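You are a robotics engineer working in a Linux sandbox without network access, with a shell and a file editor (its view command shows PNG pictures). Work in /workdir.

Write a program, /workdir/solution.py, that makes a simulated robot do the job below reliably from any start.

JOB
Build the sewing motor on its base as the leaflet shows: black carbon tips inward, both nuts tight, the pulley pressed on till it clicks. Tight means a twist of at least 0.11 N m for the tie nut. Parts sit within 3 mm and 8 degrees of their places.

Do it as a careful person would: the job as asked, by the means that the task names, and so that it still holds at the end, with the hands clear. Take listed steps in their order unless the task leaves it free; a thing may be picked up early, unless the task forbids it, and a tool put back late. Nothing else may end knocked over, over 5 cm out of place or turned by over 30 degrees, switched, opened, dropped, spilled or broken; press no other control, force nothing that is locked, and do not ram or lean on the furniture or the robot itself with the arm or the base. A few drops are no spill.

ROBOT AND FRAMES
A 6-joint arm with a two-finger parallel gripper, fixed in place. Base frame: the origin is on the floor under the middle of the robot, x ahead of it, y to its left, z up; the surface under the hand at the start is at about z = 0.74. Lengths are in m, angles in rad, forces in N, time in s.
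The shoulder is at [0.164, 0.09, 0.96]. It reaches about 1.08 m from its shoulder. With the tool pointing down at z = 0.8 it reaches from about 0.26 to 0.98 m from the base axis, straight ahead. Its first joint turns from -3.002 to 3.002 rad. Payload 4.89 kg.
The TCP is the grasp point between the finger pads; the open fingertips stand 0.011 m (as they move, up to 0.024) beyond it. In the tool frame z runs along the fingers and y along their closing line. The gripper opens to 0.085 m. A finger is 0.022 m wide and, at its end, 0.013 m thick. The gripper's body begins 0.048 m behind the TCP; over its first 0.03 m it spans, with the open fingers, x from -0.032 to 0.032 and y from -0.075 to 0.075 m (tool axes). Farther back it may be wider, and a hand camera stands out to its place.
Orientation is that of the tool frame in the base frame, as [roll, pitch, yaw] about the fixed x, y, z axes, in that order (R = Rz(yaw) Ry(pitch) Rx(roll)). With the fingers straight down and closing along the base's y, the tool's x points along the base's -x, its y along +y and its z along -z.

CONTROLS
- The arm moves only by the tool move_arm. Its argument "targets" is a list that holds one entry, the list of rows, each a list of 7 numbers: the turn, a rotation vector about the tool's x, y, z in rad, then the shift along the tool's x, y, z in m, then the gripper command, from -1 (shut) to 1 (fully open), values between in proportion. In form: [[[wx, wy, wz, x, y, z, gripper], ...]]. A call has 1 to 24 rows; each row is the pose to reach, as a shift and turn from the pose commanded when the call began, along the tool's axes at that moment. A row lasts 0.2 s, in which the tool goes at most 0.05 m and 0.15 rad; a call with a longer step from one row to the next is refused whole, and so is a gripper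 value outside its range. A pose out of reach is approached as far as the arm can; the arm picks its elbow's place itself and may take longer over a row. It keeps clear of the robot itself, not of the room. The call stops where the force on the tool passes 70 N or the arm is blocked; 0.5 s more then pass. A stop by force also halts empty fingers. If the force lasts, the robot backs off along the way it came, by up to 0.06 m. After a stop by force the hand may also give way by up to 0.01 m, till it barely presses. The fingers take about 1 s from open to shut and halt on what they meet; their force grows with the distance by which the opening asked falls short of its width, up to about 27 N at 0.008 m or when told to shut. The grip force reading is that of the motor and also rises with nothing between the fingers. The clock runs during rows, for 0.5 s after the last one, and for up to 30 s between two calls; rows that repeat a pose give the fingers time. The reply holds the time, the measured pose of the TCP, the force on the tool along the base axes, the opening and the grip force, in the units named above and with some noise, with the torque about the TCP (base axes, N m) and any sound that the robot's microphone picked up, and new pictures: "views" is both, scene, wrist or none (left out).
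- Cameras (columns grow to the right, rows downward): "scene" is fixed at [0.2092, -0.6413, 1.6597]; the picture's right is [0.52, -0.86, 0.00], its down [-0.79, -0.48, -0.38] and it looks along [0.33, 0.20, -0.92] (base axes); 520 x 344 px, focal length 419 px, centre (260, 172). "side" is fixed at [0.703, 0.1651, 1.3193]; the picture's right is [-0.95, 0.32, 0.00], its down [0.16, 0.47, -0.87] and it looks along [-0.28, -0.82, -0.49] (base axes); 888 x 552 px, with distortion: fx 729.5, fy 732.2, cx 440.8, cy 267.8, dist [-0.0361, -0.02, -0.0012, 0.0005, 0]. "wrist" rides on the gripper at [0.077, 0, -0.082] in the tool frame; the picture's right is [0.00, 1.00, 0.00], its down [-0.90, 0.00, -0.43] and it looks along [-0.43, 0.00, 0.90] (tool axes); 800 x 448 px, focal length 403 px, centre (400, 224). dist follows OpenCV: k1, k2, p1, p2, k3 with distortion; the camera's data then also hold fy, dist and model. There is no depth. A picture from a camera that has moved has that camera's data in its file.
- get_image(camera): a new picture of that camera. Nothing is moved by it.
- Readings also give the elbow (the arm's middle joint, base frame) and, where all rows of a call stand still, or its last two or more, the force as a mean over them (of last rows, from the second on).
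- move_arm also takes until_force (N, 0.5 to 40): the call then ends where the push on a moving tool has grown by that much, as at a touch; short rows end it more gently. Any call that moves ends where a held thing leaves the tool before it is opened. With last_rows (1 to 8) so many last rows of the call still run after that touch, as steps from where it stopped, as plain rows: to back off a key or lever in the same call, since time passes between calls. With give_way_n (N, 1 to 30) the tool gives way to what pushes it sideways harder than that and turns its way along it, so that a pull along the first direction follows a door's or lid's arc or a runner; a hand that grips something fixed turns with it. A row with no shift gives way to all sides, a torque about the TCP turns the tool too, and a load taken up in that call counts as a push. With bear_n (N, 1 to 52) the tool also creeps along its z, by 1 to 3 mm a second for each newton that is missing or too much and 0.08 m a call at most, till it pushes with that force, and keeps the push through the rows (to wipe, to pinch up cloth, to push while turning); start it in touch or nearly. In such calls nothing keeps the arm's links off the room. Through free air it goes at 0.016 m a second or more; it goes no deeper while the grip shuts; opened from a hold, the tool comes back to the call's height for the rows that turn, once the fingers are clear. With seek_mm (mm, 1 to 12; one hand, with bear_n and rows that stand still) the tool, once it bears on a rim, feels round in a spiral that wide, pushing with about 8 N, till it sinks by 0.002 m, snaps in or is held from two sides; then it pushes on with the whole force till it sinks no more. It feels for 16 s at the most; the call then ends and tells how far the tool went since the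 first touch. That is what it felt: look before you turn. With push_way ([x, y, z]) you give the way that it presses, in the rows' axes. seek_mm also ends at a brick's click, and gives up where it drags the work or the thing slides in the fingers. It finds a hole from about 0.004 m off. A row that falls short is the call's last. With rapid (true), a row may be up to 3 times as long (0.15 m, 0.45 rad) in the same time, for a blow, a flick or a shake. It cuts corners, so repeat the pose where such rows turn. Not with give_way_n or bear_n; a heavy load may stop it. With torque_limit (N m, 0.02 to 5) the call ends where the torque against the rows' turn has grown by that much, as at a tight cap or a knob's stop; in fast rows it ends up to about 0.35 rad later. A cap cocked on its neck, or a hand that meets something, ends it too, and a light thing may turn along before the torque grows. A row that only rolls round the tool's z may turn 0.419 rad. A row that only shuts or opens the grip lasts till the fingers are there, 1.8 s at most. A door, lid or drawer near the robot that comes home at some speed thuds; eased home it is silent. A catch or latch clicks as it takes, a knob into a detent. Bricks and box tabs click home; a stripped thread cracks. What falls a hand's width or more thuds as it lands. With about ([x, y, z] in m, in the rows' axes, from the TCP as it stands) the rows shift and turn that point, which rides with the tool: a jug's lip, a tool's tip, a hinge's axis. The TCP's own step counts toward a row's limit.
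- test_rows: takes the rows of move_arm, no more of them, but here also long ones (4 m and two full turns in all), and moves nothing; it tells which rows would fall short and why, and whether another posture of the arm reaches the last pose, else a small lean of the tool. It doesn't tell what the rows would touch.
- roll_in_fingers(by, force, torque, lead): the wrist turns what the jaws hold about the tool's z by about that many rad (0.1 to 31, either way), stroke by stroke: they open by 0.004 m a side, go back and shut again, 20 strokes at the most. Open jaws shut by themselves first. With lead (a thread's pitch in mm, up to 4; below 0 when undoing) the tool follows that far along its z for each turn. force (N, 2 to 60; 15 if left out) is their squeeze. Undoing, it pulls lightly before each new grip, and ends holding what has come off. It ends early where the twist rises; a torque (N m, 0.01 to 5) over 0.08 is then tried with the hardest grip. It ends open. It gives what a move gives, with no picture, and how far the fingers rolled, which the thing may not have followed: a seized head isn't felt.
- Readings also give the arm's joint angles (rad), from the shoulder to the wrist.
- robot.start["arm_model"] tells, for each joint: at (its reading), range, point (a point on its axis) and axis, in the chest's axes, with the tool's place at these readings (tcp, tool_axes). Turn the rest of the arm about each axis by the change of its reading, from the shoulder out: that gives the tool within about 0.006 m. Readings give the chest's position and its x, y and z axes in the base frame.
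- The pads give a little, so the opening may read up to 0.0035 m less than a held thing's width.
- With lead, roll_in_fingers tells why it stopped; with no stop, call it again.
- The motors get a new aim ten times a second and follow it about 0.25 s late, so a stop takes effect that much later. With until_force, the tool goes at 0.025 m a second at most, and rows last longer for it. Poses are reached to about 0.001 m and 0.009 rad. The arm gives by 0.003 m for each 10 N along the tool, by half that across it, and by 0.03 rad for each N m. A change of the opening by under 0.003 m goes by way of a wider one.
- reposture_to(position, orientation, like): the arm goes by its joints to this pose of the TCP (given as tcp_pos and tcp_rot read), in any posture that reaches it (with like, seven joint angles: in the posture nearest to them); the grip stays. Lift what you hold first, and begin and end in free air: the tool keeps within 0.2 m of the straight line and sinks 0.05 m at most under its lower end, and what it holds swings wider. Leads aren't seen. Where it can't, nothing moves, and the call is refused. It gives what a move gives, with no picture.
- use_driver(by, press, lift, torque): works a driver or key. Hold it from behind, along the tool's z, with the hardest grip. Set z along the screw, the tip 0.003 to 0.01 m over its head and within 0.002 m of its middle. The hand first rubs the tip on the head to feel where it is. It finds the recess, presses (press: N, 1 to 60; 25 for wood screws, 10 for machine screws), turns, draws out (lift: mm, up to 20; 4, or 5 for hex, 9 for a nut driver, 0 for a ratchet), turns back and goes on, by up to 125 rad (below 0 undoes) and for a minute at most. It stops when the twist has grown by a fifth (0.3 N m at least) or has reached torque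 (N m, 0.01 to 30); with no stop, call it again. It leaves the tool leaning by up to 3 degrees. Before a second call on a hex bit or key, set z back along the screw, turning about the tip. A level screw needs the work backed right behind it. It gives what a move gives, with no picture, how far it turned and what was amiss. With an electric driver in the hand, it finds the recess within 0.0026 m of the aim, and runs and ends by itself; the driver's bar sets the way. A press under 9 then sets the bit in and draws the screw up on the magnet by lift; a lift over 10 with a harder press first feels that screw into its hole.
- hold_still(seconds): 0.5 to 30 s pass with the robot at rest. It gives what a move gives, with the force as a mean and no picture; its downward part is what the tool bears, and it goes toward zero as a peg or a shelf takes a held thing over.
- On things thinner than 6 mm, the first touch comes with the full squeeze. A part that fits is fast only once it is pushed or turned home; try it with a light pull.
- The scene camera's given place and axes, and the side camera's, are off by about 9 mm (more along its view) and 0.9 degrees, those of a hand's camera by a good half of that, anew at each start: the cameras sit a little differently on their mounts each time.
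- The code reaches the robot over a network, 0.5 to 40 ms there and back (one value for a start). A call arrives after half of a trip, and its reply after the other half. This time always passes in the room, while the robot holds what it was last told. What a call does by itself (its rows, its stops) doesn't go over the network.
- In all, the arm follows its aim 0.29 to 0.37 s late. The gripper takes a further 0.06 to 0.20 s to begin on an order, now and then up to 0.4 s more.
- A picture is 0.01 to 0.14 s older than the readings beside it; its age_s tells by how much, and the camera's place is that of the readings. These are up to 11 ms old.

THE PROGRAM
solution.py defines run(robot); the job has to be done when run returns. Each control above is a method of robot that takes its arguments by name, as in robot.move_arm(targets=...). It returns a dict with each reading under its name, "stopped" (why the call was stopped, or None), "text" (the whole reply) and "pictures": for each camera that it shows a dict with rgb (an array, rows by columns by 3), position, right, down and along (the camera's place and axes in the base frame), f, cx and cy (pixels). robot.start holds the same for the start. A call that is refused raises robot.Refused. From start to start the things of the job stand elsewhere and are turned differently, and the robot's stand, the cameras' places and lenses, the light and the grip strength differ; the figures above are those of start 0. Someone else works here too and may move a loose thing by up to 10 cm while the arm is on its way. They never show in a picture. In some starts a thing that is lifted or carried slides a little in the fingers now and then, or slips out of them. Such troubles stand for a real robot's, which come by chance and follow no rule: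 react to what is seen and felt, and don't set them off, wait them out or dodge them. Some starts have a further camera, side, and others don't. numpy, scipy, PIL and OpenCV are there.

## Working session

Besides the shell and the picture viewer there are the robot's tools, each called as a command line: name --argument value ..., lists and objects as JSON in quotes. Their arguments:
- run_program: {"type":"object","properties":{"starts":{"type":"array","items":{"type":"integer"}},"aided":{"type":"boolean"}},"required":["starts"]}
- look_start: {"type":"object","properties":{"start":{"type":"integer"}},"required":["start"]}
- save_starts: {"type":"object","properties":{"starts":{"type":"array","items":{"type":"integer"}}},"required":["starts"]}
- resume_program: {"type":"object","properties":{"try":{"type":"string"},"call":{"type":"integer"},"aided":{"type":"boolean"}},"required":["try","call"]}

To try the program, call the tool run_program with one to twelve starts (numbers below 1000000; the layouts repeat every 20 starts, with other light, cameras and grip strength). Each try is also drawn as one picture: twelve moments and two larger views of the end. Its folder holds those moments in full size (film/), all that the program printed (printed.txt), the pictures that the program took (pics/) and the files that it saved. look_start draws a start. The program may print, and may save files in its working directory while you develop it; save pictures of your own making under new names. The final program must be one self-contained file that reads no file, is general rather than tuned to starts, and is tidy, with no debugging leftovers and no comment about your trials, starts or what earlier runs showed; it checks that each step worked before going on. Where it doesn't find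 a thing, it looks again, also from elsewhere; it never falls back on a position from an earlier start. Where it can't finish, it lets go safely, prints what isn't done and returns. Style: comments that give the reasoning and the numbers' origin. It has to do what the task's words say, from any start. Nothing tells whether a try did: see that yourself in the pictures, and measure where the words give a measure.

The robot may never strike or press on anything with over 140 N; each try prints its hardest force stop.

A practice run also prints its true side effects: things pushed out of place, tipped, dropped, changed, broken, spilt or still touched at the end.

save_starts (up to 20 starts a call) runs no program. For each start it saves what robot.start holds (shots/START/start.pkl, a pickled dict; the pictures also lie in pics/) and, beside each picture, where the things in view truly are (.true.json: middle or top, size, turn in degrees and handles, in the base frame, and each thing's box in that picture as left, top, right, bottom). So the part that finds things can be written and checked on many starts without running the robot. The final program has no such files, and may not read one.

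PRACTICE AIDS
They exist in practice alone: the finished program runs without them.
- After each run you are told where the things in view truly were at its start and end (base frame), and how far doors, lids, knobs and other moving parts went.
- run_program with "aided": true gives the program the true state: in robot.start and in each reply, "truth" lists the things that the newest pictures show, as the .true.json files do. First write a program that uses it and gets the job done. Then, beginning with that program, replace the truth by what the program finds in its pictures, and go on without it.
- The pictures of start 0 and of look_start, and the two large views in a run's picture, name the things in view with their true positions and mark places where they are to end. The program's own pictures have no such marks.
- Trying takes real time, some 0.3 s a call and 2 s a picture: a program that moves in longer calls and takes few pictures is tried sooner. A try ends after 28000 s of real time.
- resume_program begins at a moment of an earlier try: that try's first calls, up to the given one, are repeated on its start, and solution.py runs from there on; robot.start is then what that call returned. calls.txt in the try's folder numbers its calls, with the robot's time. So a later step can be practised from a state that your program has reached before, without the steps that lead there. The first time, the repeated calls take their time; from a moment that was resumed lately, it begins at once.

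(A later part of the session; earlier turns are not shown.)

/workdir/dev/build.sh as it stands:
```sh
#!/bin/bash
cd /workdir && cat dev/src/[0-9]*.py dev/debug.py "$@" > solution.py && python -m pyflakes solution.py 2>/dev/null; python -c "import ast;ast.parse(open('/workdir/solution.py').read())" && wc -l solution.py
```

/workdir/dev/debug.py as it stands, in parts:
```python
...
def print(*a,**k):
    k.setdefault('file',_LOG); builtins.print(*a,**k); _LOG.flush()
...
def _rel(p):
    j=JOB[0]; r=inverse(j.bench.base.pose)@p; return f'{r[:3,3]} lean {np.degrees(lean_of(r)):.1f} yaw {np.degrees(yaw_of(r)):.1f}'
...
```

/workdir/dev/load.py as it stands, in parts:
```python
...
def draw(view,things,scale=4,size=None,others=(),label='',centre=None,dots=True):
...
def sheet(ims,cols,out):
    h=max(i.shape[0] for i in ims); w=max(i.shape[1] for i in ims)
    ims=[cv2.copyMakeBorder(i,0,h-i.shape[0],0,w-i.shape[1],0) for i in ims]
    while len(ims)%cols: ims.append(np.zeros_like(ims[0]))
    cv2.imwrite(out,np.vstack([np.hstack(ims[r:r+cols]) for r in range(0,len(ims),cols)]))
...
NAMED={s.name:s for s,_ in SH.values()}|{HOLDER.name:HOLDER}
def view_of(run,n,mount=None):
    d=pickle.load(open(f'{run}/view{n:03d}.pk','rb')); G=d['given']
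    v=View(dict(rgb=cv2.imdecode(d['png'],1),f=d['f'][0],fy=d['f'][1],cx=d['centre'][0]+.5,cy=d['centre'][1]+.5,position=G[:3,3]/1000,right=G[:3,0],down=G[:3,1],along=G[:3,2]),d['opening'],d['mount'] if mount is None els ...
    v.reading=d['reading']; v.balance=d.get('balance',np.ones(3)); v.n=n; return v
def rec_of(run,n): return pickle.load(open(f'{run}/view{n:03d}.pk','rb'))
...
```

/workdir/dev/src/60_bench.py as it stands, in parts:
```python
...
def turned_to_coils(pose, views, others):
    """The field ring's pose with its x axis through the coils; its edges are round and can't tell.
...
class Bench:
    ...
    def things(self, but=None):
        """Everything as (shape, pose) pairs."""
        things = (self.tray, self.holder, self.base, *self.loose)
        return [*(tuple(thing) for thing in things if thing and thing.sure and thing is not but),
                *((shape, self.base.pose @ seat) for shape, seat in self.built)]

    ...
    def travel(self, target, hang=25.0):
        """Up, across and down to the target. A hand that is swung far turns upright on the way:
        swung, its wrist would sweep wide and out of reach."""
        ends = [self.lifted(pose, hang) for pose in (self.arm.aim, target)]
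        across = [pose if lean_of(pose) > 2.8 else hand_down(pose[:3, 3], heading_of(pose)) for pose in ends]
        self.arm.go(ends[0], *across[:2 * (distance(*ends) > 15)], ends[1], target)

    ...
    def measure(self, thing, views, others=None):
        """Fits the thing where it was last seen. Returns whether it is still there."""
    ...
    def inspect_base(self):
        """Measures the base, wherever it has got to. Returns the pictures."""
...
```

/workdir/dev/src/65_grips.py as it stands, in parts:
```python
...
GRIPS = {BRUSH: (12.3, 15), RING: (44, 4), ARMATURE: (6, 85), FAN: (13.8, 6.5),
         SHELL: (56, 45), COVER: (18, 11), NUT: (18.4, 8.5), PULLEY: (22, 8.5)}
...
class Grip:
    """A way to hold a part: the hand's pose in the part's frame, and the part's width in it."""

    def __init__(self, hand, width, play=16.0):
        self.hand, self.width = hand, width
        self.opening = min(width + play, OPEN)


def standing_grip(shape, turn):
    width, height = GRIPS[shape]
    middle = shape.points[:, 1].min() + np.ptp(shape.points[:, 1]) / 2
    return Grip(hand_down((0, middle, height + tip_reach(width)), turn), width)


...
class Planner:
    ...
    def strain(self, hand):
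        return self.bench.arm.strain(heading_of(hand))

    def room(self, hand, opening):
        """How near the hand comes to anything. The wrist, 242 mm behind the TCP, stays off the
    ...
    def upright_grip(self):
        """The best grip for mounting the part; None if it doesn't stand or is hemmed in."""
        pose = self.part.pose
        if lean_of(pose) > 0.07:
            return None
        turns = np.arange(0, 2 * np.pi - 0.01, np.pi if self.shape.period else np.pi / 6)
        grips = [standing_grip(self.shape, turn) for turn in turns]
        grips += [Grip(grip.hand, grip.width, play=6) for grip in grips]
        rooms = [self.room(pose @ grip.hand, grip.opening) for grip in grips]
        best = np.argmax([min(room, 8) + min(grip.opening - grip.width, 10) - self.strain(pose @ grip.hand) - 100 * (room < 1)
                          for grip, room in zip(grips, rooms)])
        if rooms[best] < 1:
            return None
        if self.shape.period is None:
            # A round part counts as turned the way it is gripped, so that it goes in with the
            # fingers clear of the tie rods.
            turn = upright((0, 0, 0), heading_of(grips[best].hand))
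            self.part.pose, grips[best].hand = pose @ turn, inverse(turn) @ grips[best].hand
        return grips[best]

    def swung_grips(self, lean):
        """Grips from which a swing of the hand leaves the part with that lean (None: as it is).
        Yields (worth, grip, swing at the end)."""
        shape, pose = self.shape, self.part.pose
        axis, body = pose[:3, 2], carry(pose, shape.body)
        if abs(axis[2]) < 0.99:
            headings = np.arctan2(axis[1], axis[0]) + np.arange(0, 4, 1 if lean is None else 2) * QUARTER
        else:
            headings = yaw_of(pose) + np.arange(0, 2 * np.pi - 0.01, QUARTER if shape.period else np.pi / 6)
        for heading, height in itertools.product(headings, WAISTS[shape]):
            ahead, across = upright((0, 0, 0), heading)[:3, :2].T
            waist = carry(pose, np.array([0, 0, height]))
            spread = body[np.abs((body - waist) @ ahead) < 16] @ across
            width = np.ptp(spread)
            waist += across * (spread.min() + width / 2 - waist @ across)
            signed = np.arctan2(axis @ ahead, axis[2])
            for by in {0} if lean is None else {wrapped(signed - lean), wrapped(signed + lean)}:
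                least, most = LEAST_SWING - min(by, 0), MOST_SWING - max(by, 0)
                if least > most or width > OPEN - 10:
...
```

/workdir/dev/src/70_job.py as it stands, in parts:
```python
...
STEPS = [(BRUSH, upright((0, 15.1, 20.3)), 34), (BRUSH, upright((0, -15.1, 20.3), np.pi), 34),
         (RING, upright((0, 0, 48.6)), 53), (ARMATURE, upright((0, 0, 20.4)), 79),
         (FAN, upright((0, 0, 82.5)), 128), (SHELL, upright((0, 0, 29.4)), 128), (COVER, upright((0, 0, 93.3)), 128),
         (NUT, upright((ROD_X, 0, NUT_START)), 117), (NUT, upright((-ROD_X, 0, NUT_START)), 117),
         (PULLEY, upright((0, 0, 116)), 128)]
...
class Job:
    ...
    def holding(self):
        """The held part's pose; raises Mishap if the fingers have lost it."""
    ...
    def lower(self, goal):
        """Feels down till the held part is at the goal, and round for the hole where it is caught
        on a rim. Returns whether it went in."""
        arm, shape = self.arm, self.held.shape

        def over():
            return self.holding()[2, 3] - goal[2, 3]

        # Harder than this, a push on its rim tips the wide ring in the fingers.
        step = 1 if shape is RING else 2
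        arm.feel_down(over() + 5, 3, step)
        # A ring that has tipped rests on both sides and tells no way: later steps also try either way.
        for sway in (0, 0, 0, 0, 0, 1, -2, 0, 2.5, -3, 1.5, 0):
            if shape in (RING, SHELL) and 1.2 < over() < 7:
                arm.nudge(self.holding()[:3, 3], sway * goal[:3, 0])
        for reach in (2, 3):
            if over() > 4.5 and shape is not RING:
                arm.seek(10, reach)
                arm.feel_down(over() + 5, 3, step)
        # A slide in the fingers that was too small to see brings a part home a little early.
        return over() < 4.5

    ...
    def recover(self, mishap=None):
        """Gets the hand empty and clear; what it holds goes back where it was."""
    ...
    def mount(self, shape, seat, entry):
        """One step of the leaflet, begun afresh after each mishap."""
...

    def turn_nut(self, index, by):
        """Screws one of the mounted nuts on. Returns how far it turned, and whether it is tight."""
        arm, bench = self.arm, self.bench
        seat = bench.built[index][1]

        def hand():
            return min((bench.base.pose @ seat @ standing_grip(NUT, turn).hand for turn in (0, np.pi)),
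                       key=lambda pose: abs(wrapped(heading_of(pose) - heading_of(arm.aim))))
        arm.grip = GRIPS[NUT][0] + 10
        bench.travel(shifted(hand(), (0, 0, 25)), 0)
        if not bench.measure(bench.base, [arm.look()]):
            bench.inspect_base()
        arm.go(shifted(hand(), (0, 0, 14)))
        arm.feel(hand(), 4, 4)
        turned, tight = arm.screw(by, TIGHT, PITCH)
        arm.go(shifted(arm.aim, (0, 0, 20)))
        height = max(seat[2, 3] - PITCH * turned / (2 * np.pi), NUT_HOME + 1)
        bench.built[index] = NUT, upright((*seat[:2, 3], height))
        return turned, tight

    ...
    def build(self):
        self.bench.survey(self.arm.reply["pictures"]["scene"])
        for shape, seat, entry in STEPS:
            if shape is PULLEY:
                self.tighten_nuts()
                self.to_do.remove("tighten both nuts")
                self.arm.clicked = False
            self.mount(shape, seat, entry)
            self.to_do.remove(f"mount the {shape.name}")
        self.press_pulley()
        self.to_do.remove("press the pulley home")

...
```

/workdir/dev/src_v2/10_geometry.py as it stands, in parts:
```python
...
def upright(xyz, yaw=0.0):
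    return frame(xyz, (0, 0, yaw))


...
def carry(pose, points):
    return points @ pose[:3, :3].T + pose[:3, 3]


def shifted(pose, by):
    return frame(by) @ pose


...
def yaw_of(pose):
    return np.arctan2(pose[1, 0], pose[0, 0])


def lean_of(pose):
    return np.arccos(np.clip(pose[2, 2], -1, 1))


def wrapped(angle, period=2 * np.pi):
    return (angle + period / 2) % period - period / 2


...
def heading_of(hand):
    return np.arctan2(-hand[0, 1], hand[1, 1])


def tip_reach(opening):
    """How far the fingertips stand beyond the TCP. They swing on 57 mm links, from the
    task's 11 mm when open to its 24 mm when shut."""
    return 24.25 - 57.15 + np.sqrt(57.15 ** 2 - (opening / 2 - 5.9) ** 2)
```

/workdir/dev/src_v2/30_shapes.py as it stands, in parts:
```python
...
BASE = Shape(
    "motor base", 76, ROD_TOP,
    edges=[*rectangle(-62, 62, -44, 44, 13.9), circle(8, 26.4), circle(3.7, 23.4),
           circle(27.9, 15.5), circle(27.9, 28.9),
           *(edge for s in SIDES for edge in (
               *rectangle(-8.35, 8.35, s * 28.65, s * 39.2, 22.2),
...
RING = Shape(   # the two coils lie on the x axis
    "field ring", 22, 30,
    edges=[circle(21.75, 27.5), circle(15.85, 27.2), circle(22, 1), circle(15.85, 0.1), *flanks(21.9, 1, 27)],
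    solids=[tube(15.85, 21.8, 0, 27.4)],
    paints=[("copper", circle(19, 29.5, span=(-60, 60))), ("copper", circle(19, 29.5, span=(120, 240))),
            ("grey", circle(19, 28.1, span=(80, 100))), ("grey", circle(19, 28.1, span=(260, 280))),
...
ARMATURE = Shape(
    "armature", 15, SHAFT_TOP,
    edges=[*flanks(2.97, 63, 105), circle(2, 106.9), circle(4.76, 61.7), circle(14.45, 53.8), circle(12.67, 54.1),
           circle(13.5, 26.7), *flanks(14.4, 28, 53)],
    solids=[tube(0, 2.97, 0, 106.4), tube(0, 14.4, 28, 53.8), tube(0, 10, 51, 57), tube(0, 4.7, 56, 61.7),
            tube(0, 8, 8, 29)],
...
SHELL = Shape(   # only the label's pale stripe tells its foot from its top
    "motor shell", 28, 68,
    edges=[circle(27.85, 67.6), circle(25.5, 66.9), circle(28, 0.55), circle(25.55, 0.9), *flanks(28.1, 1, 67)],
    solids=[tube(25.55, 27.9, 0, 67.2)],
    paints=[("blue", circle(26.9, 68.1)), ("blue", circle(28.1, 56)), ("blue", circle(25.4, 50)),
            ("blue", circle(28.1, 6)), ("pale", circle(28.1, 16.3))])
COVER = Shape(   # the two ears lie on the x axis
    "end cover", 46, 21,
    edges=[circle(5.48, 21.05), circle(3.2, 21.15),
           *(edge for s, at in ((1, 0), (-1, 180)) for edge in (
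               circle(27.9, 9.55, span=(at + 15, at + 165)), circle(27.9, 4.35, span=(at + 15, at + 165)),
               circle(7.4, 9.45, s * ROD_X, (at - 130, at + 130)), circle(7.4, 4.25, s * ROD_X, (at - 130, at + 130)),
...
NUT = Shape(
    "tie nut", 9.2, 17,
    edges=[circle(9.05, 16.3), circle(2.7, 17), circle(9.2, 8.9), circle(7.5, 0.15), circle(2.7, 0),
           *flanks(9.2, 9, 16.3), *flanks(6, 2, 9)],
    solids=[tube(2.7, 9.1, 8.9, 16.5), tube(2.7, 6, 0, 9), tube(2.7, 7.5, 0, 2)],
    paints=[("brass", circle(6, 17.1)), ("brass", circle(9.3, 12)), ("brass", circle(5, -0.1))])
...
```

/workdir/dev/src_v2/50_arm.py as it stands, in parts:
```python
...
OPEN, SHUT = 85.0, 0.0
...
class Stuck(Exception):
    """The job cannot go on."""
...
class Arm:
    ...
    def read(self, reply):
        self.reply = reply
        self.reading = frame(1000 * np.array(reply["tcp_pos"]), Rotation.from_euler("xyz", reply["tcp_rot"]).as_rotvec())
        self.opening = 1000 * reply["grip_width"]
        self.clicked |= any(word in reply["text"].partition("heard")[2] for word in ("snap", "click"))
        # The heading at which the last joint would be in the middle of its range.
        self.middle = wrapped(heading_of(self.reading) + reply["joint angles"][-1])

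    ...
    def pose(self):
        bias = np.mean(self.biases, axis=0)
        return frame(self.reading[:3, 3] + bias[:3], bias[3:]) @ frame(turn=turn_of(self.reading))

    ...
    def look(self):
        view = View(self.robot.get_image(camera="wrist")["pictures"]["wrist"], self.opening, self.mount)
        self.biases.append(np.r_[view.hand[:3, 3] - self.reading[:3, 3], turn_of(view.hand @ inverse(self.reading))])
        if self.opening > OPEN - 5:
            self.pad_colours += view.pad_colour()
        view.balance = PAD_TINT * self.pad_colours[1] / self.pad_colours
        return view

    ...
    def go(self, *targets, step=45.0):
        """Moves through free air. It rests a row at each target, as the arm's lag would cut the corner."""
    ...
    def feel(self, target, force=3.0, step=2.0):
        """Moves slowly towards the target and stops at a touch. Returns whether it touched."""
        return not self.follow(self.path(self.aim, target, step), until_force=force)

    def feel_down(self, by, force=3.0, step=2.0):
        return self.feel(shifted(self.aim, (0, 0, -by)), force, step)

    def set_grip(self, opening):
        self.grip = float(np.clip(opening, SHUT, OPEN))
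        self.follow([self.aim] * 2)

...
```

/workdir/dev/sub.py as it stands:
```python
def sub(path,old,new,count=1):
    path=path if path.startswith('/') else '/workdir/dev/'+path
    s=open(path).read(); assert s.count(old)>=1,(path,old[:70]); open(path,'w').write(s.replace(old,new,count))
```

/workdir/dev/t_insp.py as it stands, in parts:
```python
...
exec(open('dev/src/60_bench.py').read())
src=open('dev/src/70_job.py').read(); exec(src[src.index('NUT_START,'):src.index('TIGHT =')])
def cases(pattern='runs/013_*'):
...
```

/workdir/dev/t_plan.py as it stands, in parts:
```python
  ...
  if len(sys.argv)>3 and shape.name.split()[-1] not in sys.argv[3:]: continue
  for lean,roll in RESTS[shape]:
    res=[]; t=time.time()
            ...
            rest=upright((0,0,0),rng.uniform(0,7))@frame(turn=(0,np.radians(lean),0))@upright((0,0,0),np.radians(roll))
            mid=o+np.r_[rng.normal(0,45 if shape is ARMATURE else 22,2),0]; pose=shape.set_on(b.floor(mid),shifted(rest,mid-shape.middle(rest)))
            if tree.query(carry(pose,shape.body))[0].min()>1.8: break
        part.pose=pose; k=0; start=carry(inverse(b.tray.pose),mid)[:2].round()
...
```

```bash
cd /workdir; for k in 111 114 105 112 100 101 102 104 106 107 108; do echo "--- $k"; grep "!!\|Starting\|Giving\|Not done\|built\|False\| move \|END\|measure\|Error" runs/019_start$k/log.txt | cut -c1-170; done
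```

```text
--- 111
503 screw (16.005, False) hand [ 38.1    0.46 140.91] lean 179.0 yaw -16.6 ;fingers rolled: 16.005;strokes: 6
570 screw (16.005, False) hand [-37.94   0.14 139.41] lean 179.2 yaw -16.8 ;fingers rolled: 16.005;strokes: 6
636 screw (16.005, False) hand [ 38.08   0.36 138.81] lean 178.9 yaw -16.8 ;fingers rolled: 16.005;strokes: 6
702 screw (16.005, False) hand [-37.48   0.48 138.11] lean 179.0 yaw -16.4 ;fingers rolled: 16.005;strokes: 6
The motor is built.
END 856.2 10 cpu 143
--- 114
   measure field ring views [23] sup 0.41 moved [-0.07  0.23 -0.  ] [ 0.    0.   -0.98]
   measure motor shell views [41] sup 0.08 moved [-0.36 -0.19 -0.  ] [0.   0.   0.03]
297 !! take Mishap: the motor shell is not where it was | view 41 hand [ 422.29 -704.61  842.48] w 72.3
Starting the step afresh: the motor shell is not where it was.
585 screw (16.005, False) hand [ 36.8    0.4  140.46] lean 179.6 yaw -16.5 ;fingers rolled: 16.005;strokes: 6
656 screw (16.005, False) hand [-37.63   0.1  139.26] lean 179.9 yaw -17.3 ;fingers rolled: 16.005;strokes: 6
726 screw (16.005, False) hand [ 38.15   0.62 137.76] lean 179.2 yaw -16.5 ;fingers rolled: 16.005;strokes: 6
795 screw (16.005, False) hand [-37.8    0.42 136.96] lean 179.0 yaw -16.4 ;fingers rolled: 16.005;strokes: 6
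The motor is built.
END 942.9 10 cpu 193
--- 105
   measure field ring views [24] sup 0.35 moved [-0.18 -0.    0.  ] [-0.    0.   -0.03]
   measure tie nut views [51] sup 0.41 moved [ 0.41  0.29 -0.  ] [ 0.   -0.    0.02]
   measure tie nut views [56] sup 0.40 moved [ 0.4   0.25 -0.  ] [0.   0.   0.03]
538 screw (16.005, False) hand [ 38.21   0.6  139.4 ] lean 179.2 yaw -16.5 ;fingers rolled: 16.005;strokes: 6
606 screw (16.005, False) hand [-37.24  -0.26 139.8 ] lean 179.4 yaw -16.1 ;fingers rolled: 16.005;strokes: 6
674 screw (16.005, False) hand [ 38.45  -0.21 136.11] lean 179.5 yaw -16.3 ;fingers rolled: 16.005;strokes: 6
743 screw (16.005, False) hand [-37.72  -0.24 137.71] lean 179.5 yaw -16.3 ;fingers rolled: 16.005;strokes: 6
   measure belt pulley views [68] sup 0.35 moved [ 0.06 -0.16  0.  ] [ 0.   -0.   -0.04]
The motor is built.
END 893.9 10 cpu 148
--- 112
172 !! go Mishap: stopped in row 5: the held thing left the tool; the commanded pose is now the measured one | view 24 hand [ 545.65 -580.58  908.5 ] w 0.0
Starting the step afresh: stopped in row 5: the held thing left the tool; the commanded pose is now the measured one.
173 !! carry_to Mishap: the field ring has left the fingers | view 24 hand [ 545.65 -580.58  908.6 ] w 0.0
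581 screw (16.005, False) hand [ 37.68   0.42 139.61] lean 179.3 yaw -16.3 ;fingers rolled: 16.005;strokes: 6
647 screw (16.005, False) hand [-37.84   0.46 139.62] lean 179.2 yaw -16.2 ;fingers rolled: 16.005;strokes: 6
714 screw (16.005, False) hand [ 38.09   0.14 137.92] lean 179.2 yaw -16.4 ;fingers rolled: 16.005;strokes: 6
780 screw (16.005, False) hand [-38.     0.53 138.02] lean 179.3 yaw -16.9 ;fingers rolled: 16.005;strokes: 6
1008 !! go Mishap: stopped in row 10: the held thing left the tool; the commanded pose is now the measured one | view 80 hand [ 579.83 -401.06  914.69] w 0.0
Starting the step afresh: stopped in row 10: the held thing left the tool; the commanded pose is now the measured one.
1009 !! carry_to Mishap: the belt pulley has left the fingers | view 80 hand [ 579.53 -401.46  914.69] w 0.0
The motor is built.
END 1073.9 10 cpu 187
--- 100
   measure field ring views [24] sup 0.38 moved [-0.01 -0.39 -0.  ] [-0.    0.   -0.96]
533 screw (16.005, False) hand [ 38.24  -0.36 140.21] lean 179.8 yaw -16.5 ;fingers rolled: 16.005;strokes: 6
602 screw (16.005, False) hand [-38.32  -0.11 139.8 ] lean 179.4 yaw -16.6 ;fingers rolled: 16.005;strokes: 6
671 screw (16.005, False) hand [ 38.12  -0.07 136.51] lean 179.3 yaw -16.2 ;fingers rolled: 16.005;strokes: 6
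740 screw (16.005, False) hand [-38.43   0.45 138.8 ] lean 179.5 yaw -16.1 ;fingers rolled: 16.005;strokes: 6
   measure belt pulley views [68] sup 0.37 moved [ 0.35 -0.56 -0.  ] [-0.   -0.   -0.01]
The motor is built.
END 907.4 10 cpu 147
--- 101
   measure armature views [11] sup 0.50 moved [1.98 2.06 0.  ] [-0.   -0.   -0.09]
570 screw (16.005, False) hand [ 38.37   0.19 138.96] lean 179.8 yaw -16.2 ;fingers rolled: 16.005;strokes: 6
640 screw (16.005, False) hand [-37.79   0.22 139.26] lean 179.8 yaw -16.4 ;fingers rolled: 16.005;strokes: 6
708 screw (16.005, False) hand [ 39.25   0.29 136.86] lean 178.8 yaw -16.6 ;fingers rolled: 16.005;strokes: 6
777 screw (16.005, False) hand [-37.81   0.77 135.96] lean 179.1 yaw -16.2 ;fingers rolled: 16.005;strokes: 6
The motor is built.
END 937.5 10 cpu 142
--- 102
   measure armature views [17] sup 0.50 moved [2.13 1.62 0.  ] [ 0.   -0.   -0.06]
526 screw (16.005, False) hand [ 37.7   -0.34 139.54] lean 179.4 yaw -16.3 ;fingers rolled: 16.005;strokes: 6
594 screw (16.005, False) hand [-37.79  -0.48 140.35] lean 179.1 yaw -17.0 ;fingers rolled: 16.005;strokes: 6
661 screw (16.005, False) hand [ 38.1   -0.39 138.24] lean 179.4 yaw -16.7 ;fingers rolled: 16.005;strokes: 6
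728 screw (16.005, False) hand [-38.11   0.29 139.84] lean 179.0 yaw -16.3 ;fingers rolled: 16.005;strokes: 6
The motor is built.
END 886.4 10 cpu 145
--- 104
   measure field ring views [23] sup 0.38 moved [ 0.2   0.01 -0.  ] [0.   0.   0.02]
   measure tie nut views [51] sup 0.05 moved [ 1.3   0.44 -0.  ] [-0.  0. -0.]
387 !! take Mishap: the tie nut is not where it was | view 51 hand [ 305.83 -582.42  799.39] w 34.0
Starting the step afresh: the tie nut is not where it was.
431 !! carry_to Mishap: the tie nut has left the fingers | view 59 hand [ 378.03 -607.31  912.58] w 0.0
Starting the step afresh: the tie nut has left the fingers.
474 move tie nut lean 90 -> 0 swing 48 w 18.4 to [-48. -32.  14.]
688 screw (16.005, False) hand [ 37.89   0.26 137.45] lean 179.3 yaw -16.7 ;fingers rolled: 16.005;strokes: 6
756 screw (16.005, False) hand [-37.99   0.56 139.55] lean 179.0 yaw -17.0 ;fingers rolled: 16.005;strokes: 6
823 screw (16.005, False) hand [ 39.23   0.21 138.15] lean 179.4 yaw -16.6 ;fingers rolled: 16.005;strokes: 6
890 screw (16.005, False) hand [-37.79  -0.03 136.45] lean 179.3 yaw -16.8 ;fingers rolled: 16.005;strokes: 6
The motor is built.
END 1030.3 10 cpu 201
--- 106
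   measure motor fan views [36] sup 0.06 moved [-0.04 -0.99 -0.  ] [ 0. -0.  0.]
251 !! take Mishap: the motor fan is not where it was | view 36 hand [ 487.25 -526.86  791.66] w 30.2
Starting the step afresh: the motor fan is not where it was.
460 !! go Mishap: stopped in row 5: the held thing left the tool; the commanded pose is now the measured one | view 64 hand [ 314.26 -592.78  911.77] w 0.1
Starting the step afresh: stopped in row 5: the held thing left the tool; the commanded pose is now the measured one.
462 !! carry_to Mishap: the tie nut has left the fingers | view 64 hand [ 314.36 -592.98  912.77] w 0.1
490 move tie nut lean 90 -> 0 swing 48 w 18.4 to [-48. -32.  14.]
667 screw (16.005, False) hand [ 37.66  -0.27 139.41] lean 179.2 yaw -16.4 ;fingers rolled: 16.005;strokes: 6
734 screw (16.005, False) hand [-37.02  -0.39 139.01] lean 179.3 yaw -16.5 ;fingers rolled: 16.005;strokes: 6
802 screw (16.005, False) hand [ 39.22  -0.01 138.31] lean 179.6 yaw -16.6 ;fingers rolled: 16.005;strokes: 6
869 screw (16.005, False) hand [-38.15   0.04 138.11] lean 179.6 yaw -16.6 ;fingers rolled: 16.005;strokes: 6
The motor is built.
END 1015.9 10 cpu 185
--- 107
415 !! go Mishap: stopped in row 13: the held thing left the tool; the commanded pose is now the measured one | view 56 hand [ 573.5  -410.38  911.41] w 0.1
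Starting the step afresh: stopped in row 13: the held thing left the tool; the commanded pose is now the measured one.
416 !! carry_to Mishap: the tie nut has left the fingers | view 56 hand [ 573.4  -410.38  911.41] w 0.1
464 move tie nut lean 180 -> 180 swing 13 w 18.4 to [-80. -64.  14.]
542 move tie nut lean 180 -> 90 swing 48 w 18.4 to [-80.   -0.   14.7]
646 move tie nut lean 89 -> 0 swing 47 w 18.4 to [-48. -32.  14.]
687 !! go Mishap: stopped in row 21: the held thing left the tool; the commanded pose is now the measured one | view 80 hand [ 453.2  -518.    907.94] w 0.1
Starting the step afresh: stopped in row 21: the held thing left the tool; the commanded pose is now the measured one.
688 !! carry_to Mishap: the tie nut has left the fingers | view 80 hand [ 453.4  -517.8   908.74] w 0.1
717 move tie nut lean 180 -> 90 swing 48 w 18.4 to [-80.   -0.   14.7]
810 move tie nut lean 90 -> 0 swing 35 w 18.4 to [-80. -64.  14.]
986 screw (16.005, False) hand [ 36.94   0.5  139.16] lean 180.0 yaw -17.0 ;fingers rolled: 16.005;strokes: 6
1053 screw (16.005, False) hand [-38.77  -0.54 141.46] lean 179.3 yaw -16.9 ;fingers rolled: 16.005;strokes: 6
1119 screw (16.005, False) hand [ 37.77   0.19 136.76] lean 179.4 yaw -17.0 ;fingers rolled: 16.005;strokes: 6
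1186 screw (16.005, False) hand [-38.43  -0.13 137.16] lean 179.6 yaw -16.5 ;fingers rolled: 16.005;strokes: 6
The motor is built.
END 1325.1 10 cpu 367
--- 108
   measure motor shell views [41] sup 0.08 moved [ 0.17 -0.81 -0.  ] [ 0.   -0.   -0.01]
315 !! take Mishap: the motor shell is not where it was | view 41 hand [ 421.96 -703.83  841.35] w 72.5
Starting the step afresh: the motor shell is not where it was.
577 screw (16.005, False) hand [ 37.79   0.19 139.55] lean 179.4 yaw -16.6 ;fingers rolled: 16.005;strokes: 6
645 screw (16.005, False) hand [-38.37  -0.12 138.95] lean 179.6 yaw -16.4 ;fingers rolled: 16.005;strokes: 6
713 screw (16.005, False) hand [ 37.83  -0.28 138.16] lean 179.4 yaw -16.4 ;fingers rolled: 16.005;strokes: 6
780 screw (16.005, False) hand [-38.31  -0.05 137.16] lean 179.2 yaw -16.4 ;fingers rolled: 16.005;strokes: 6
The motor is built.
END 935.5 10 cpu 157
```

```bash
cd /workdir; cat dev/load.py dev/look.py; cat dev/t_spot.py | head -40; cat dev/sub.py; for p in 016 019; do for d in runs/${p}_start*; do awk -v d=$d '/take == armature/{f=1} f&&/feel|seek/{printf "%s %s | ", $2, substr($0, index($0,"["), 20)} /inspect armature/{if(f) print d; f=0}' $d/log.txt; done; done
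```

```text
import glob,pickle,sys,time,json,os
for f in sorted(glob.glob('/workdir/dev/src/[1-4]*.py')): exec(compile(open(f).read(),f,'exec'))
np.set_printoptions(precision=2,suppress=True,linewidth=170)
def handof(r):
    return frame(1000*np.array(r['tcp_pos']),Rotation.from_euler('xyz',r['tcp_rot']).as_rotvec())
def load(f,mount=np.eye(4)):
    d=pickle.load(open(f,'rb')); r=d['reading']; v=View(d,r['grip_width']*1000,mount); v.name=f; return v
def mount_of(run):
    return np.load(run+'/mount.npy')
def draw(view,things,scale=4,size=None,others=(),label='',centre=None,dots=True):
    P=np.concatenate([view.project(carry(p,s.points)) for s,p in things]); lo=P.min(0)-10; hi=P.max(0)+10
    c=(lo+hi)/2 if centre is None else view.project(centre); half=max(hi-lo)/2; 
    if size: scale=size/2/half
    n=int(2*half*scale)
    A=np.array([[-scale,0,n/2+scale*c[0]],[0,-scale,n/2+scale*c[1]]])
    im=cv2.warpAffine(view.rgb[:,:,::-1],A,(n,n),flags=cv2.INTER_CUBIC); im=(255*(im/255.)**0.7).astype(np.uint8)
    for s,p in things*dots:
        pts,_=s.outline(p,view.eye); W=carry(p,pts); ok=seen(view,W,[*things,*others])
        for q in view.project(W[ok])@A[:,:2].T+A[:,2]: cv2.circle(im,(int(q[0]*16),int(q[1]*16)),14,(0,255,0),-1,cv2.LINE_AA,4)
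    cv2.putText(im,label,(2,14),0,0.5,(0,255,255),1)
    return im
def sheet(ims,cols,out):
    h=max(i.shape[0] for i in ims); w=max(i.shape[1] for i in ims)
    ims=[cv2.copyMakeBorder(i,0,h-i.shape[0],0,w-i.shape[1],0) for i in ims]
    while len(ims)%cols: ims.append(np.zeros_like(ims[0]))
    cv2.imwrite(out,np.vstack([np.hstack(ims[r:r+cols]) for r in range(0,len(ims),cols)]))
SH={'tray':(TRAY,'motor parts tray'),'base':(BASE,'motor base'),'brush':(BRUSH,'carbon brush'),'ring':(RING,'field ring'),'arm':(ARMATURE,'armature'),'fan':(FAN,'motor fan'),'shell':(SHELL,'motor shell'),'cover':(COVER,'end cover'),'nut':(NUT,'tie nut'),'pulley':(PULLEY,'belt pulley')}
def truth_pose(T,key):
    t=T[SH[key][1]]; p=upright([t['centre'][0]*1000,t['centre'][1]*1000,739.8+(0 if key in('base','tray') else FELT)],np.radians(t['yaw']))
    return p

NAMED={s.name:s for s,_ in SH.values()}|{HOLDER.name:HOLDER}
def view_of(run,n,mount=None):
    d=pickle.load(open(f'{run}/view{n:03d}.pk','rb')); G=d['given']
    v=View(dict(rgb=cv2.imdecode(d['png'],1),f=d['f'][0],fy=d['f'][1],cx=d['centre'][0]+.5,cy=d['centre'][1]+.5,position=G[:3,3]/1000,right=G[:3,0],down=G[:3,1],along=G[:3,2]),d['opening'],d['mount'] if mount is None else mount)
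    v.reading=d['reading']; v.balance=d.get('balance',np.ones(3)); v.n=n; return v
def rec_of(run,n): return pickle.load(open(f'{run}/view{n:03d}.pk','rb'))
def truths(d,name):
    T=d['truth']; T=T['things'] if isinstance(T,dict) and 'things' in T else T
    if isinstance(T,dict): T=sum([v['things'] if isinstance(v,dict) else v for v in T.values()],[])
    return [t for t in T or [] if t['name']==name]
exec(open('dev/load.py').read())
# usage: look.py size overlay(0/1) run:noteIndexOrViewNo ...   shows the 3 views round each spot note whose middle view is n
size,ov=int(sys.argv[1]),int(sys.argv[2]); ims=[]
for a in sys.argv[3:]:
    run,ns=a.split(':'); run='runs/'+run; N=pickle.load(open(run+'/notes.pk','rb'))
    for n in map(int,ns.split(',')):
        _,th,label,_=[x for x in N if x[0]==n][-1]; s,p=NAMED[th[0][0]],th[0][1]
        for k in (n-1,n,n+1):
            v=view_of(run,k); im=draw(v,[(s,p)],size=size,label=f'{run[5:]} {k} {label}') if ov else draw(v,[(s,p)],size=size,label=f'{k}',dots=False); ims.append(im)
sheet(ims,6 if size<260 else 3,'v/a.png')
exec(open('dev/load.py').read())
for f in sorted(glob.glob('/workdir/dev/src/[5-7]*.py')): exec(compile(open(f).read(),f,'exec'))
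class FakeArm:
    middle=-0.9; strain=Arm.strain
def bench_of(run,n):
    d=rec_of(run,n); b=Bench(FakeArm()); th=[(NAMED[a],p) for a,p in d['things']]
    b.base=Thing(*next(t for t in th if t[0] is BASE)); b.level=b.base.pose[2,3]
    tray=[p for s,p in th if s is TRAY]
    if not tray:
        T=truths(rec_of(run,5),'motor parts tray')[0]; p=upright((*(1000*np.array(T['centre'][:2])),b.level),np.radians(T['yaw'])); tray=[p@upright((0,0,0),np.pi*(p[:2,1]@p[:2,3]<0))]
    b.tray=Thing(TRAY,tray[0]); b.holder=next((Thing(*t) for t in th if t[0] is HOLDER),None)
    b.loose=[Thing(*t) for t in th if t[0] not in (BASE,TRAY,HOLDER)]
    return b
if __name__=='__main__':
  for run,ns,shape,z in (('runs/013_start5',(77,78,79),NUT,750),('runs/013_start12',(30,31),RING,800)):
    b=bench_of(run,ns[0]); V=[view_of(run,n) for n in ns]; mid=V[0].on_level(V[0].centre[None],750,V[0].pose)[0]
    part=Thing(shape,upright(mid))
    if shape is RING: part=next(t for t in b.loose if t.shape is RING); mid=part.middle
    t=time.time(); m,p=b.spot(part,mid,150,V); print(m,shape.middle(p),np.degrees(lean_of(p)),time.time()-t); part.pose=p
    t=time.time(); g,q=Planner(b,part).move(); print(np.degrees(lean_of(q)),180-np.degrees(lean_of(p@g.hand)),g.width,carry(inverse(b.tray.pose),shape.middle(q)),time.time()-t)
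    sheet([draw(v,[(shape,p)],size=300) for v in V],3,f'v/{shape.name[:3]}.png')
def sub(path,old,new,count=1):
    path=path if path.startswith('/') else '/workdir/dev/'+path
    s=open(path).read(); assert s.count(old)>=1,(path,old[:70]); open(path,'w').write(s.replace(old,new,count))
feel [-0.21 -0.81 20.41]  | runs/016_start0
feel [-0.38 -0.45 22.19]  | runs/016_start1
feel [-0.21 -0.48 20.4 ]  | runs/016_start11
feel [-0.37  0.01 20.6 ]  | runs/016_start12
feel [ 0.14 -0.87 20.21]  | runs/016_start13
feel [ 0.36 -0.16 20.6 ]  | runs/016_start15
feel [ 0.28 -0.01 22.19]  | runs/016_start16
feel [ 0.13 -0.6  20.8 ]  | runs/016_start19
feel [-0.46  0.46 20.5 ]  | runs/016_start2
feel [-0.49 -0.08 20.59]  | runs/016_start3
feel [-0.12 -0.28 20.59]  | runs/016_start5
feel [-0.34 -1.19 20.59]  | runs/016_start7
feel [-0.97 -0.43 20.8 ]  | runs/019_start100
feel [-0.17 -0.33 20.09]  | runs/019_start101
feel [-0.96 -0.18 20.6 ]  | runs/019_start102
feel [ 0.53  1.21 34.2 ]  | seek [ 0.5 -0.1 33.4] lea | feel [ 0.36  0.62 33.5 ]  | seek [-0.76  2.64 33.39]  | feel [-0.19  2.7  33.69]  | feel [-0.48 -0.63 19.99]  | runs/019_start103
feel [-0.29 -0.98 24.4 ]  | runs/019_start104
feel [-0.6  -0.35 20.41]  | runs/019_start105
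feel [-0.26 -1.04 20.6 ]  | runs/019_start106
feel [ 0.26  0.28 20.9 ]  | runs/019_start107
feel [-1.17 -0.53 43.68]  | seek [ 0.73 -0.1  20.59]  | feel [ 1.12  0.03 20.58]  | runs/019_start108
feel [-0.99  0.06 21.49]  | runs/019_start111
feel [ 0.12  0.58 20.5 ]  | runs/019_start112
feel [-0.49 -0.77 20.71]  | runs/019_start114
```

```bash
cd /workdir; cat > dev/t_ring2.py <<'E'
exec(open('dev/t_spot.py').read().split("if __name__")[0])
import re
for run in sorted(glob.glob('runs/019_start*')+glob.glob('runs/016_start*')):
    L=open(run+'/log.txt').read(); out=[]
    for name in ('field ring','armature','motor fan'):
        m=re.findall(rf'inspect {name} True.* view (\d+)',L)
        if not m: continue
        n=int(m[-1]); d=rec_of(run,n); th=[(NAMED[a],p) for a,p in d['things']]
        base=next(p for s,p in th if s is BASE); V=[view_of(run,k) for k in (n-1,n)]
        others=[(s,p) for s,p in th if s is not RING]
        goal=base@STEPS[2][1]
        p=turned_to_coils(goal,V,others); out.append(round(np.degrees(wrapped(yaw_of(p)-yaw_of(base),np.pi)),1))
        if name=='armature':
            out.append([round(np.degrees(wrapped(yaw_of(turned_to_coils(goal,[v],others))-yaw_of(base),np.pi))) for v in V])
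            if run.endswith(('103','104','108')): sheet([draw(v,[(RING,goal),(ARMATURE,base@STEPS[3][1])],size=400,dots=False) for v in V],2,f'v/r{run[-3:]}.png')
    print(run,*out)
E
python dev/t_ring2.py
```

```text
runs/016_start0 0.0 0.0 [1, -2]
runs/016_start1 0.0 0.0 [0, 0] 1.0
runs/016_start11 -2.0 0.0 [0, 1] 3.0
runs/016_start12 0.0 0.0 [0, 0] -3.0
runs/016_start13 0.0 1.0 [1, 0] -2.0
runs/016_start15 0.0 0.0 [0, 0] 1.0
runs/016_start16 0.0 0.0 [0, 0] -1.0
runs/016_start19 0.0 -1.0 [0, -2] 3.0
runs/016_start2 0.0 -1.0 [-2, 0] 1.0
runs/016_start3 1.0 2.0 [2, 3] 3.0
runs/016_start5 0.0 0.0 [0, 0] -2.0
runs/016_start7 0.0 1.0 [2, 1] 3.0
runs/019_start100 -1.0 1.0 [0, 1] 4.0
runs/019_start101 -3.0 0.0 [0, -1] 2.0
runs/019_start102 1.0 1.0 [1, 1] 1.0
runs/019_start103 0.0 12.0 [11, 13] 13.0
runs/019_start104 -1.0 -1.0 [-1, -2] 1.0
runs/019_start105 -1.0 0.0 [0, 1] -1.0
runs/019_start106 1.0 1.0 [1, 2] 5.0
runs/019_start107 0.0 1.0 [0, 1] 2.0
runs/019_start108 1.0 0.0 [0, -1] 0.0
runs/019_start111 0.0 1.0 [0, 1] 51.0
runs/019_start112 -1.0 -1.0 [-1, -1] 1.0
runs/019_start114 -1.0 -1.0 [-2, -1] -1.0
```

```bash
cd /workdir/dev; rm -rf src_v3; cp -r src src_v3; python - <<'E'
exec(open('/workdir/dev/sub.py').read())
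sub('src/70_job.py','''        for reach in (2, 3):
            if over() > 4.5 and shape is not RING:
''','''        # The long armature's foot stays put while the hand feels round: it is first lifted and set again.
        for _ in range(3):
            if over() > 4.5 and shape is ARMATURE:
                arm.go(shifted(arm.aim, (*(goal - self.holding())[:2, 3], 3)))
                arm.feel_down(over() + 5, 3, step)
        for reach in (2, 3):
            if over() > 4.5 and shape is not RING:
''')
sub('src/70_job.py','''    def turn_nut(self, index, by):
        """Screws one of the mounted nuts on. Returns how far it turned, and whether it is tight."""
        arm, bench = self.arm, self.bench
        seat = bench.built[index][1]

        def hand():
            return min((bench.base.pose @ seat @ standing_grip(NUT, turn).hand for turn in (0, np.pi)),
                       key=lambda pose: abs(wrapped(heading_of(pose) - heading_of(arm.aim))))
        arm.grip = GRIPS[NUT][0] + 10
        bench.travel(shifted(hand(), (0, 0, 25)), 0)
        if not bench.measure(bench.base, [arm.look()]):
            bench.inspect_base()
        arm.go(shifted(hand(), (0, 0, 14)))
        arm.feel(hand(), 4, 4)
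''','''    def hand_on(self, shape, seat):
        """The nearer of the two hand poses that hold a mounted part."""
        return min((self.bench.base.pose @ seat @ standing_grip(shape, turn).hand for turn in (0, np.pi)),
                   key=lambda pose: abs(wrapped(heading_of(pose) - heading_of(self.arm.aim))))

    def square_ring(self):
        """Checks that the armature has not rolled the ring round on its way in, and turns it back if so."""
        arm, bench = self.arm, self.bench
        seat, width = dict(bench.built)[RING], GRIPS[RING][0]
        for _ in range(6):
            try:
                views = bench.inspect_base()
                goal = bench.base.pose @ seat
                turn = wrapped(yaw_of(turned_to_coils(goal, views, bench.things())) - yaw_of(goal), np.pi)
                if abs(turn) < 0.08:
                    return
                # Held 11 mm higher than usual, the ring leaves the gripper's body clear of the shaft;
                # within 0.4 rad of square the fingers are clear of the tie rods.
                half = np.clip(turn / 2, -0.4, 0.4)
                hand = self.hand_on(RING, seat @ upright((0, 0, 11), half))
                arm.grip = width + 10
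                bench.travel(shifted(hand, (0, 0, 20)))
                arm.feel(hand, 4, 4)
                arm.set_grip(SHUT)
                arm.go(arm.aim @ upright((0, 0, 0), 2 * half))
                self.recover()
            except Mishap as mishap:
                self.recover(mishap)
        raise Stuck("the field ring stays turned")

    def turn_nut(self, index, by):
        """Screws one of the mounted nuts on. Returns how far it turned, and whether it is tight."""
        arm, bench = self.arm, self.bench
        seat = bench.built[index][1]
        arm.grip = GRIPS[NUT][0] + 10
        bench.travel(shifted(self.hand_on(NUT, seat), (0, 0, 25)), 0)
        if not bench.measure(bench.base, [arm.look()]):
            bench.inspect_base()
        arm.go(shifted(self.hand_on(NUT, seat), (0, 0, 14)))
        arm.feel(self.hand_on(NUT, seat), 4, 4)
''')
sub('src/70_job.py','''            self.mount(shape, seat, entry)
            self.to_do''','''            self.mount(shape, seat, entry)
            if shape is ARMATURE:
                self.square_ring()
            self.to_do''')
sub('src/65_grips.py','''        axis, body = pose[:3, 2], carry(pose, shape.body)
        if abs(axis[2]) < 0.99:''','''        axis, body = pose[:3, 2], carry(pose, shape.body)
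        if lean_of(pose) < 0.07 and shape in (RING, COVER):
            # Round where they are held, these can be lifted out from whichever side has room.
            for turn, play in itertools.product(np.arange(12) * np.pi / 6, (10, 5)):
                grip = standing_grip(shape, turn, play)
                yield 15 + play / 2 - self.strain(pose @ grip.hand), grip, 0
        if abs(axis[2]) < 0.99:''')
sub('src/65_grips.py','''def standing_grip(shape, turn):''','''def standing_grip(shape, turn, play=16.0):''')
sub('src/65_grips.py','''height + tip_reach(width)), turn), width)''','''height + tip_reach(width)), turn), width, play)''')
sub('src/65_grips.py','''width, play=16.0):
        self.hand''','''width, play):
        self.hand''')
sub('src/65_grips.py','''        grips = [standing_grip(self.shape, turn) for turn in turns]
        grips += [Grip(grip.hand, grip.width, play=6) for grip in grips]
''','''        grips = [standing_grip(self.shape, turn, play) for play in (16, 6) for turn in turns]
''')
E
cd /workdir; sed -e 's/for lean,roll in RESTS\[shape\]:/for lean,roll in [(0,0)]:/' -e 's/45 if shape is ARMATURE else 22/35/' -e 's/min()>1.8: break/min()>1.8 and tree.query(carry(pose,shape.body))[0].min()<7: break/' dev/t_plan.py > dev/t_plan0.py; (timeout 550 python dev/t_plan0.py 1 24 brush ring fan shell > /tmp/p1.txt &  timeout 550 python dev/t_plan0.py 1 24 cover nut pulley > /tmp/p2.txt; wait); cat /tmp/p1.txt /tmp/p2.txt
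```

```text
carbon brush 0 0 0 0 0 0 0 0 1 0 0 0 0 0 1 1 0 0 1 0 1 0 0 0 0 1 1.2s
field ring 0 0 0 0 0 0 0 1 0 0 1 0 0 0 0 1 1 1 0 0 1 0 0 0 1 0 1.1s
motor fan 0 0 0 0 1 0 0 0 0 0 1 0 0 0 0 0 0 0 0 0 0 0 0 0 1 1 1.0s
motor shell 0 0 0 0 0 0 0 0 0 0 0 0 0 0 0 0 0 0 0 0 0 0 0 0 0 0 0.2s
end cover 0 0 0 0 0 0 0 0 1 0 0 1 0 0 0 0 0 0 0 0 0 0 0 0 0 0 0.5s
tie nut 0 0 0 0 0 0 0 1 0 0 0 0 0 0 0 1 1 0 0 1 1 1 1 0 0 0 2.8s
belt pulley 0 0 0 0 1 0 0 1 1 0 1 1 0 0 0 0 0 0 0 0 0 0 0 0 0 0 2.1s
```

```bash
cd /workdir; cat > dev/x8.py <<'E'

# practice: put the ring in askew, and aim the armature a little off
import random
RNG=random.Random()
_mount=Job.mount
def _askew(self,shape,seat,entry):
    if shape is SHELL: raise Stuck('end of practice')
    if shape is RING:
        a=RNG.choice([-1,1])*RNG.uniform(0.15,0.45); print('ASKEW',np.degrees(a))
        _al=Job.aligned
        _mount(self,shape,seat@upright((0,0,0),a),entry); self.bench.built[-1]=(shape,seat)
    else: _mount(self,shape,seat,entry)
Job.mount=_askew
_lower=Job.lower
def _off_lower(self,goal):
    if self.held.shape is ARMATURE and not getattr(self,'offd',0):
        self.offd=1; self.arm.go(shifted(self.arm.aim,goal[:3,1]*RNG.choice([-1.6,1.6])))
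    return _lower(self,goal)
Job.lower=_off_lower
_ttc=turned_to_coils
def turned_to_coils(*a):
    p=_ttc(*a); j=JOB[0]
    if j and len(j.bench.built)==4: print('RING TURN',_rel(p))
    return p
E
dev/build.sh dev/x8.py; rm -rf runs/013_* runs/015_*.x
```

```text
1709 solution.py
```

run_program --starts '[103,109,110,113]' --aided true

```text
start 103: the program ran to its end; ended at 345 s after 151 calls; force stops 0; side effects: none; picture: runs/020_start103/film.png
truly, at the start (base frame, m): motor base middle [0.605, -0.425, 0.798], turned -127.0 degrees; carbon brush middle [0.446, -0.459, 0.758], turned -141.0 degrees; carbon brush middle [0.409, -0.489, 0.758], turned -141.0 degrees; field ring middle [0.532, -0.591, 0.761], turned 39.0 degrees; armature middle [0.462, -0.647, 0.799], turned 39.0 degrees; motor fan middle [0.48, -0.526, 0.752], turned 39.0 degrees; motor shell middle [0.396, -0.701, 0.78], turned -141.0 degrees; end cover middle [0.408, -0.588, 0.756], turned 39.0 degrees; tie nut middle [0.348, -0.537, 0.754], turned 39.0 degrees; tie nut middle [0.302, -0.575, 0.754], turned 39.0 degrees; belt pulley middle [0.335, -0.641, 0.754], turned 39.0 degrees
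truly, at the end (base frame, m): motor base middle [0.605, -0.425, 0.798], turned -127.0 degrees; carbon brush middle [0.593, -0.416, 0.773], turned 53.0 degrees; carbon brush middle [0.617, -0.434, 0.773], turned -127.0 degrees; field ring middle [0.605, -0.425, 0.804], turned 53.0 degrees; armature middle [0.605, -0.425, 0.814], turned -42.0 degrees; motor fan middle [0.605, -0.425, 0.829], turned -37.0 degrees; motor shell middle [0.396, -0.701, 0.78], turned -141.0 degrees; end cover middle [0.408, -0.588, 0.756], turned 39.0 degrees; tie nut middle [0.348, -0.537, 0.754], turned 39.0 degrees; tie nut middle [0.302, -0.575, 0.754], turned 39.0 degrees; belt pulley middle [0.335, -0.641, 0.754], turned 39.0 degrees; leaflet middle [0.741, -0.673, 0.873], turned -144.0 degrees; motor parts tray middle [0.421, -0.588, 0.754], turned -141.0 degrees; yellow t-shirt middle [0.994, -0.359, 0.777]
built 5

start 109: the program ran to its end; ended at 322 s after 144 calls; force stops 0; side effects: none; picture: runs/020_start109/film.png
truly, at the start (base frame, m): motor base middle [0.617, -0.416, 0.798], turned -151.0 degrees; carbon brush middle [0.445, -0.46, 0.758], turned -135.0 degrees; carbon brush middle [0.411, -0.494, 0.758], turned -135.0 degrees; field ring middle [0.546, -0.581, 0.761], turned 45.0 degrees; armature middle [0.482, -0.645, 0.799], turned 45.0 degrees; motor fan middle [0.486, -0.522, 0.752], turned 45.0 degrees; motor shell middle [0.422, -0.705, 0.78], turned -135.0 degrees; end cover middle [0.422, -0.592, 0.756], turned 45.0 degrees; tie nut middle [0.357, -0.548, 0.754], turned 45.0 degrees; tie nut middle [0.315, -0.591, 0.754], turned 45.0 degrees; belt pulley middle [0.356, -0.653, 0.754], turned 45.0 degrees
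truly, at the end (base frame, m): motor base middle [0.617, -0.416, 0.798], turned -151.0 degrees; carbon brush middle [0.609, -0.403, 0.773], turned 29.0 degrees; carbon brush middle [0.624, -0.431, 0.773], turned -152.0 degrees; field ring middle [0.617, -0.416, 0.804], turned 29.0 degrees; armature middle [0.617, -0.417, 0.814], turned 118.0 degrees; motor fan middle [0.617, -0.417, 0.829], turned 119.0 degrees; motor shell middle [0.422, -0.705, 0.78], turned -135.0 degrees; end cover middle [0.422, -0.592, 0.756], turned 45.0 degrees; tie nut middle [0.357, -0.548, 0.754], turned 45.0 degrees; tie nut middle [0.315, -0.591, 0.754], turned 45.0 degrees; belt pulley middle [0.356, -0.653, 0.754], turned 45.0 degrees; leaflet middle [0.694, -0.711, 0.873], turned -134.0 degrees; motor parts tray middle [0.435, -0.591, 0.754], turned -135.0 degrees; yellow t-shirt middle [0.994, -0.359, 0.777]
built 5

start 110: the program ran to its end; ended at 317 s after 147 calls; force stops 0; side effects: none; picture: runs/020_start110/film.png
truly, at the start (base frame, m): motor base middle [0.621, -0.44, 0.798], turned -148.0 degrees; carbon brush middle [0.445, -0.46, 0.758], turned -135.0 degrees; carbon brush middle [0.412, -0.494, 0.758], turned -135.0 degrees; field ring middle [0.546, -0.581, 0.761], turned 45.0 degrees; armature middle [0.482, -0.645, 0.799], turned 45.0 degrees; motor fan middle [0.486, -0.522, 0.752], turned 45.0 degrees; motor shell middle [0.422, -0.705, 0.78], turned -135.0 degrees; end cover middle [0.422, -0.592, 0.756], turned 45.0 degrees; tie nut middle [0.357, -0.548, 0.754], turned 45.0 degrees; tie nut middle [0.315, -0.59, 0.754], turned 45.0 degrees; belt pulley middle [0.356, -0.653, 0.754], turned 45.0 degrees
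truly, at the end (base frame, m): motor base middle [0.621, -0.44, 0.798], turned -148.0 degrees; carbon brush middle [0.614, -0.427, 0.773], turned 32.0 degrees; carbon brush middle [0.63, -0.454, 0.773], turned -149.0 degrees; field ring middle [0.622, -0.44, 0.804], turned 30.0 degrees; armature middle [0.621, -0.44, 0.814], turned -59.0 degrees; motor fan middle [0.621, -0.441, 0.829], turned 122.0 degrees; motor shell middle [0.422, -0.705, 0.78], turned -135.0 degrees; end cover middle [0.422, -0.592, 0.756], turned 45.0 degrees; tie nut middle [0.357, -0.548, 0.754], turned 45.0 degrees; tie nut middle [0.315, -0.59, 0.754], turned 45.0 degrees; belt pulley middle [0.356, -0.653, 0.754], turned 45.0 degrees; leaflet middle [0.778, -0.66, 0.873], turned -135.0 degrees; motor parts tray middle [0.435, -0.59, 0.754], turned -135.0 degrees; yellow t-shirt middle [0.994, -0.359, 0.777]
built 5

start 113: the program ran to its end; ended at 340 s after 152 calls; force stops 0; side effects: none; picture: runs/020_start113/film.png
truly, at the start (base frame, m): motor base middle [0.624, -0.428, 0.798], turned -129.0 degrees; carbon brush middle [0.445, -0.46, 0.758], turned -135.0 degrees; carbon brush middle [0.412, -0.494, 0.758], turned -135.0 degrees; field ring middle [0.546, -0.581, 0.761], turned 45.0 degrees; armature middle [0.482, -0.645, 0.799], turned 45.0 degrees; motor fan middle [0.486, -0.522, 0.752], turned 45.0 degrees; motor shell middle [0.422, -0.705, 0.78], turned -135.0 degrees; end cover middle [0.422, -0.592, 0.756], turned 45.0 degrees; tie nut middle [0.357, -0.548, 0.754], turned 45.0 degrees; tie nut middle [0.315, -0.59, 0.754], turned 45.0 degrees; belt pulley middle [0.356, -0.653, 0.754], turned 45.0 degrees
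truly, at the end (base frame, m): motor base middle [0.624, -0.428, 0.798], turned -129.0 degrees; carbon brush middle [0.613, -0.418, 0.773], turned 50.0 degrees; carbon brush middle [0.636, -0.439, 0.773], turned -129.0 degrees; field ring middle [0.624, -0.428, 0.804], turned 49.0 degrees; armature middle [0.624, -0.428, 0.814], turned -39.0 degrees; motor fan middle [0.624, -0.429, 0.829], turned -39.0 degrees; motor shell middle [0.422, -0.705, 0.78], turned -135.0 degrees; end cover middle [0.422, -0.592, 0.756], turned 45.0 degrees; tie nut middle [0.357, -0.548, 0.754], turned 45.0 degrees; tie nut middle [0.315, -0.59, 0.754], turned 45.0 degrees; belt pulley middle [0.356, -0.653, 0.754], turned 45.0 degrees; leaflet middle [0.705, -0.699, 0.873], turned -129.0 degrees; motor parts tray middle [0.435, -0.59, 0.754], turned -135.0 degrees; yellow t-shirt middle [0.994, -0.359, 0.777]
built 5
```

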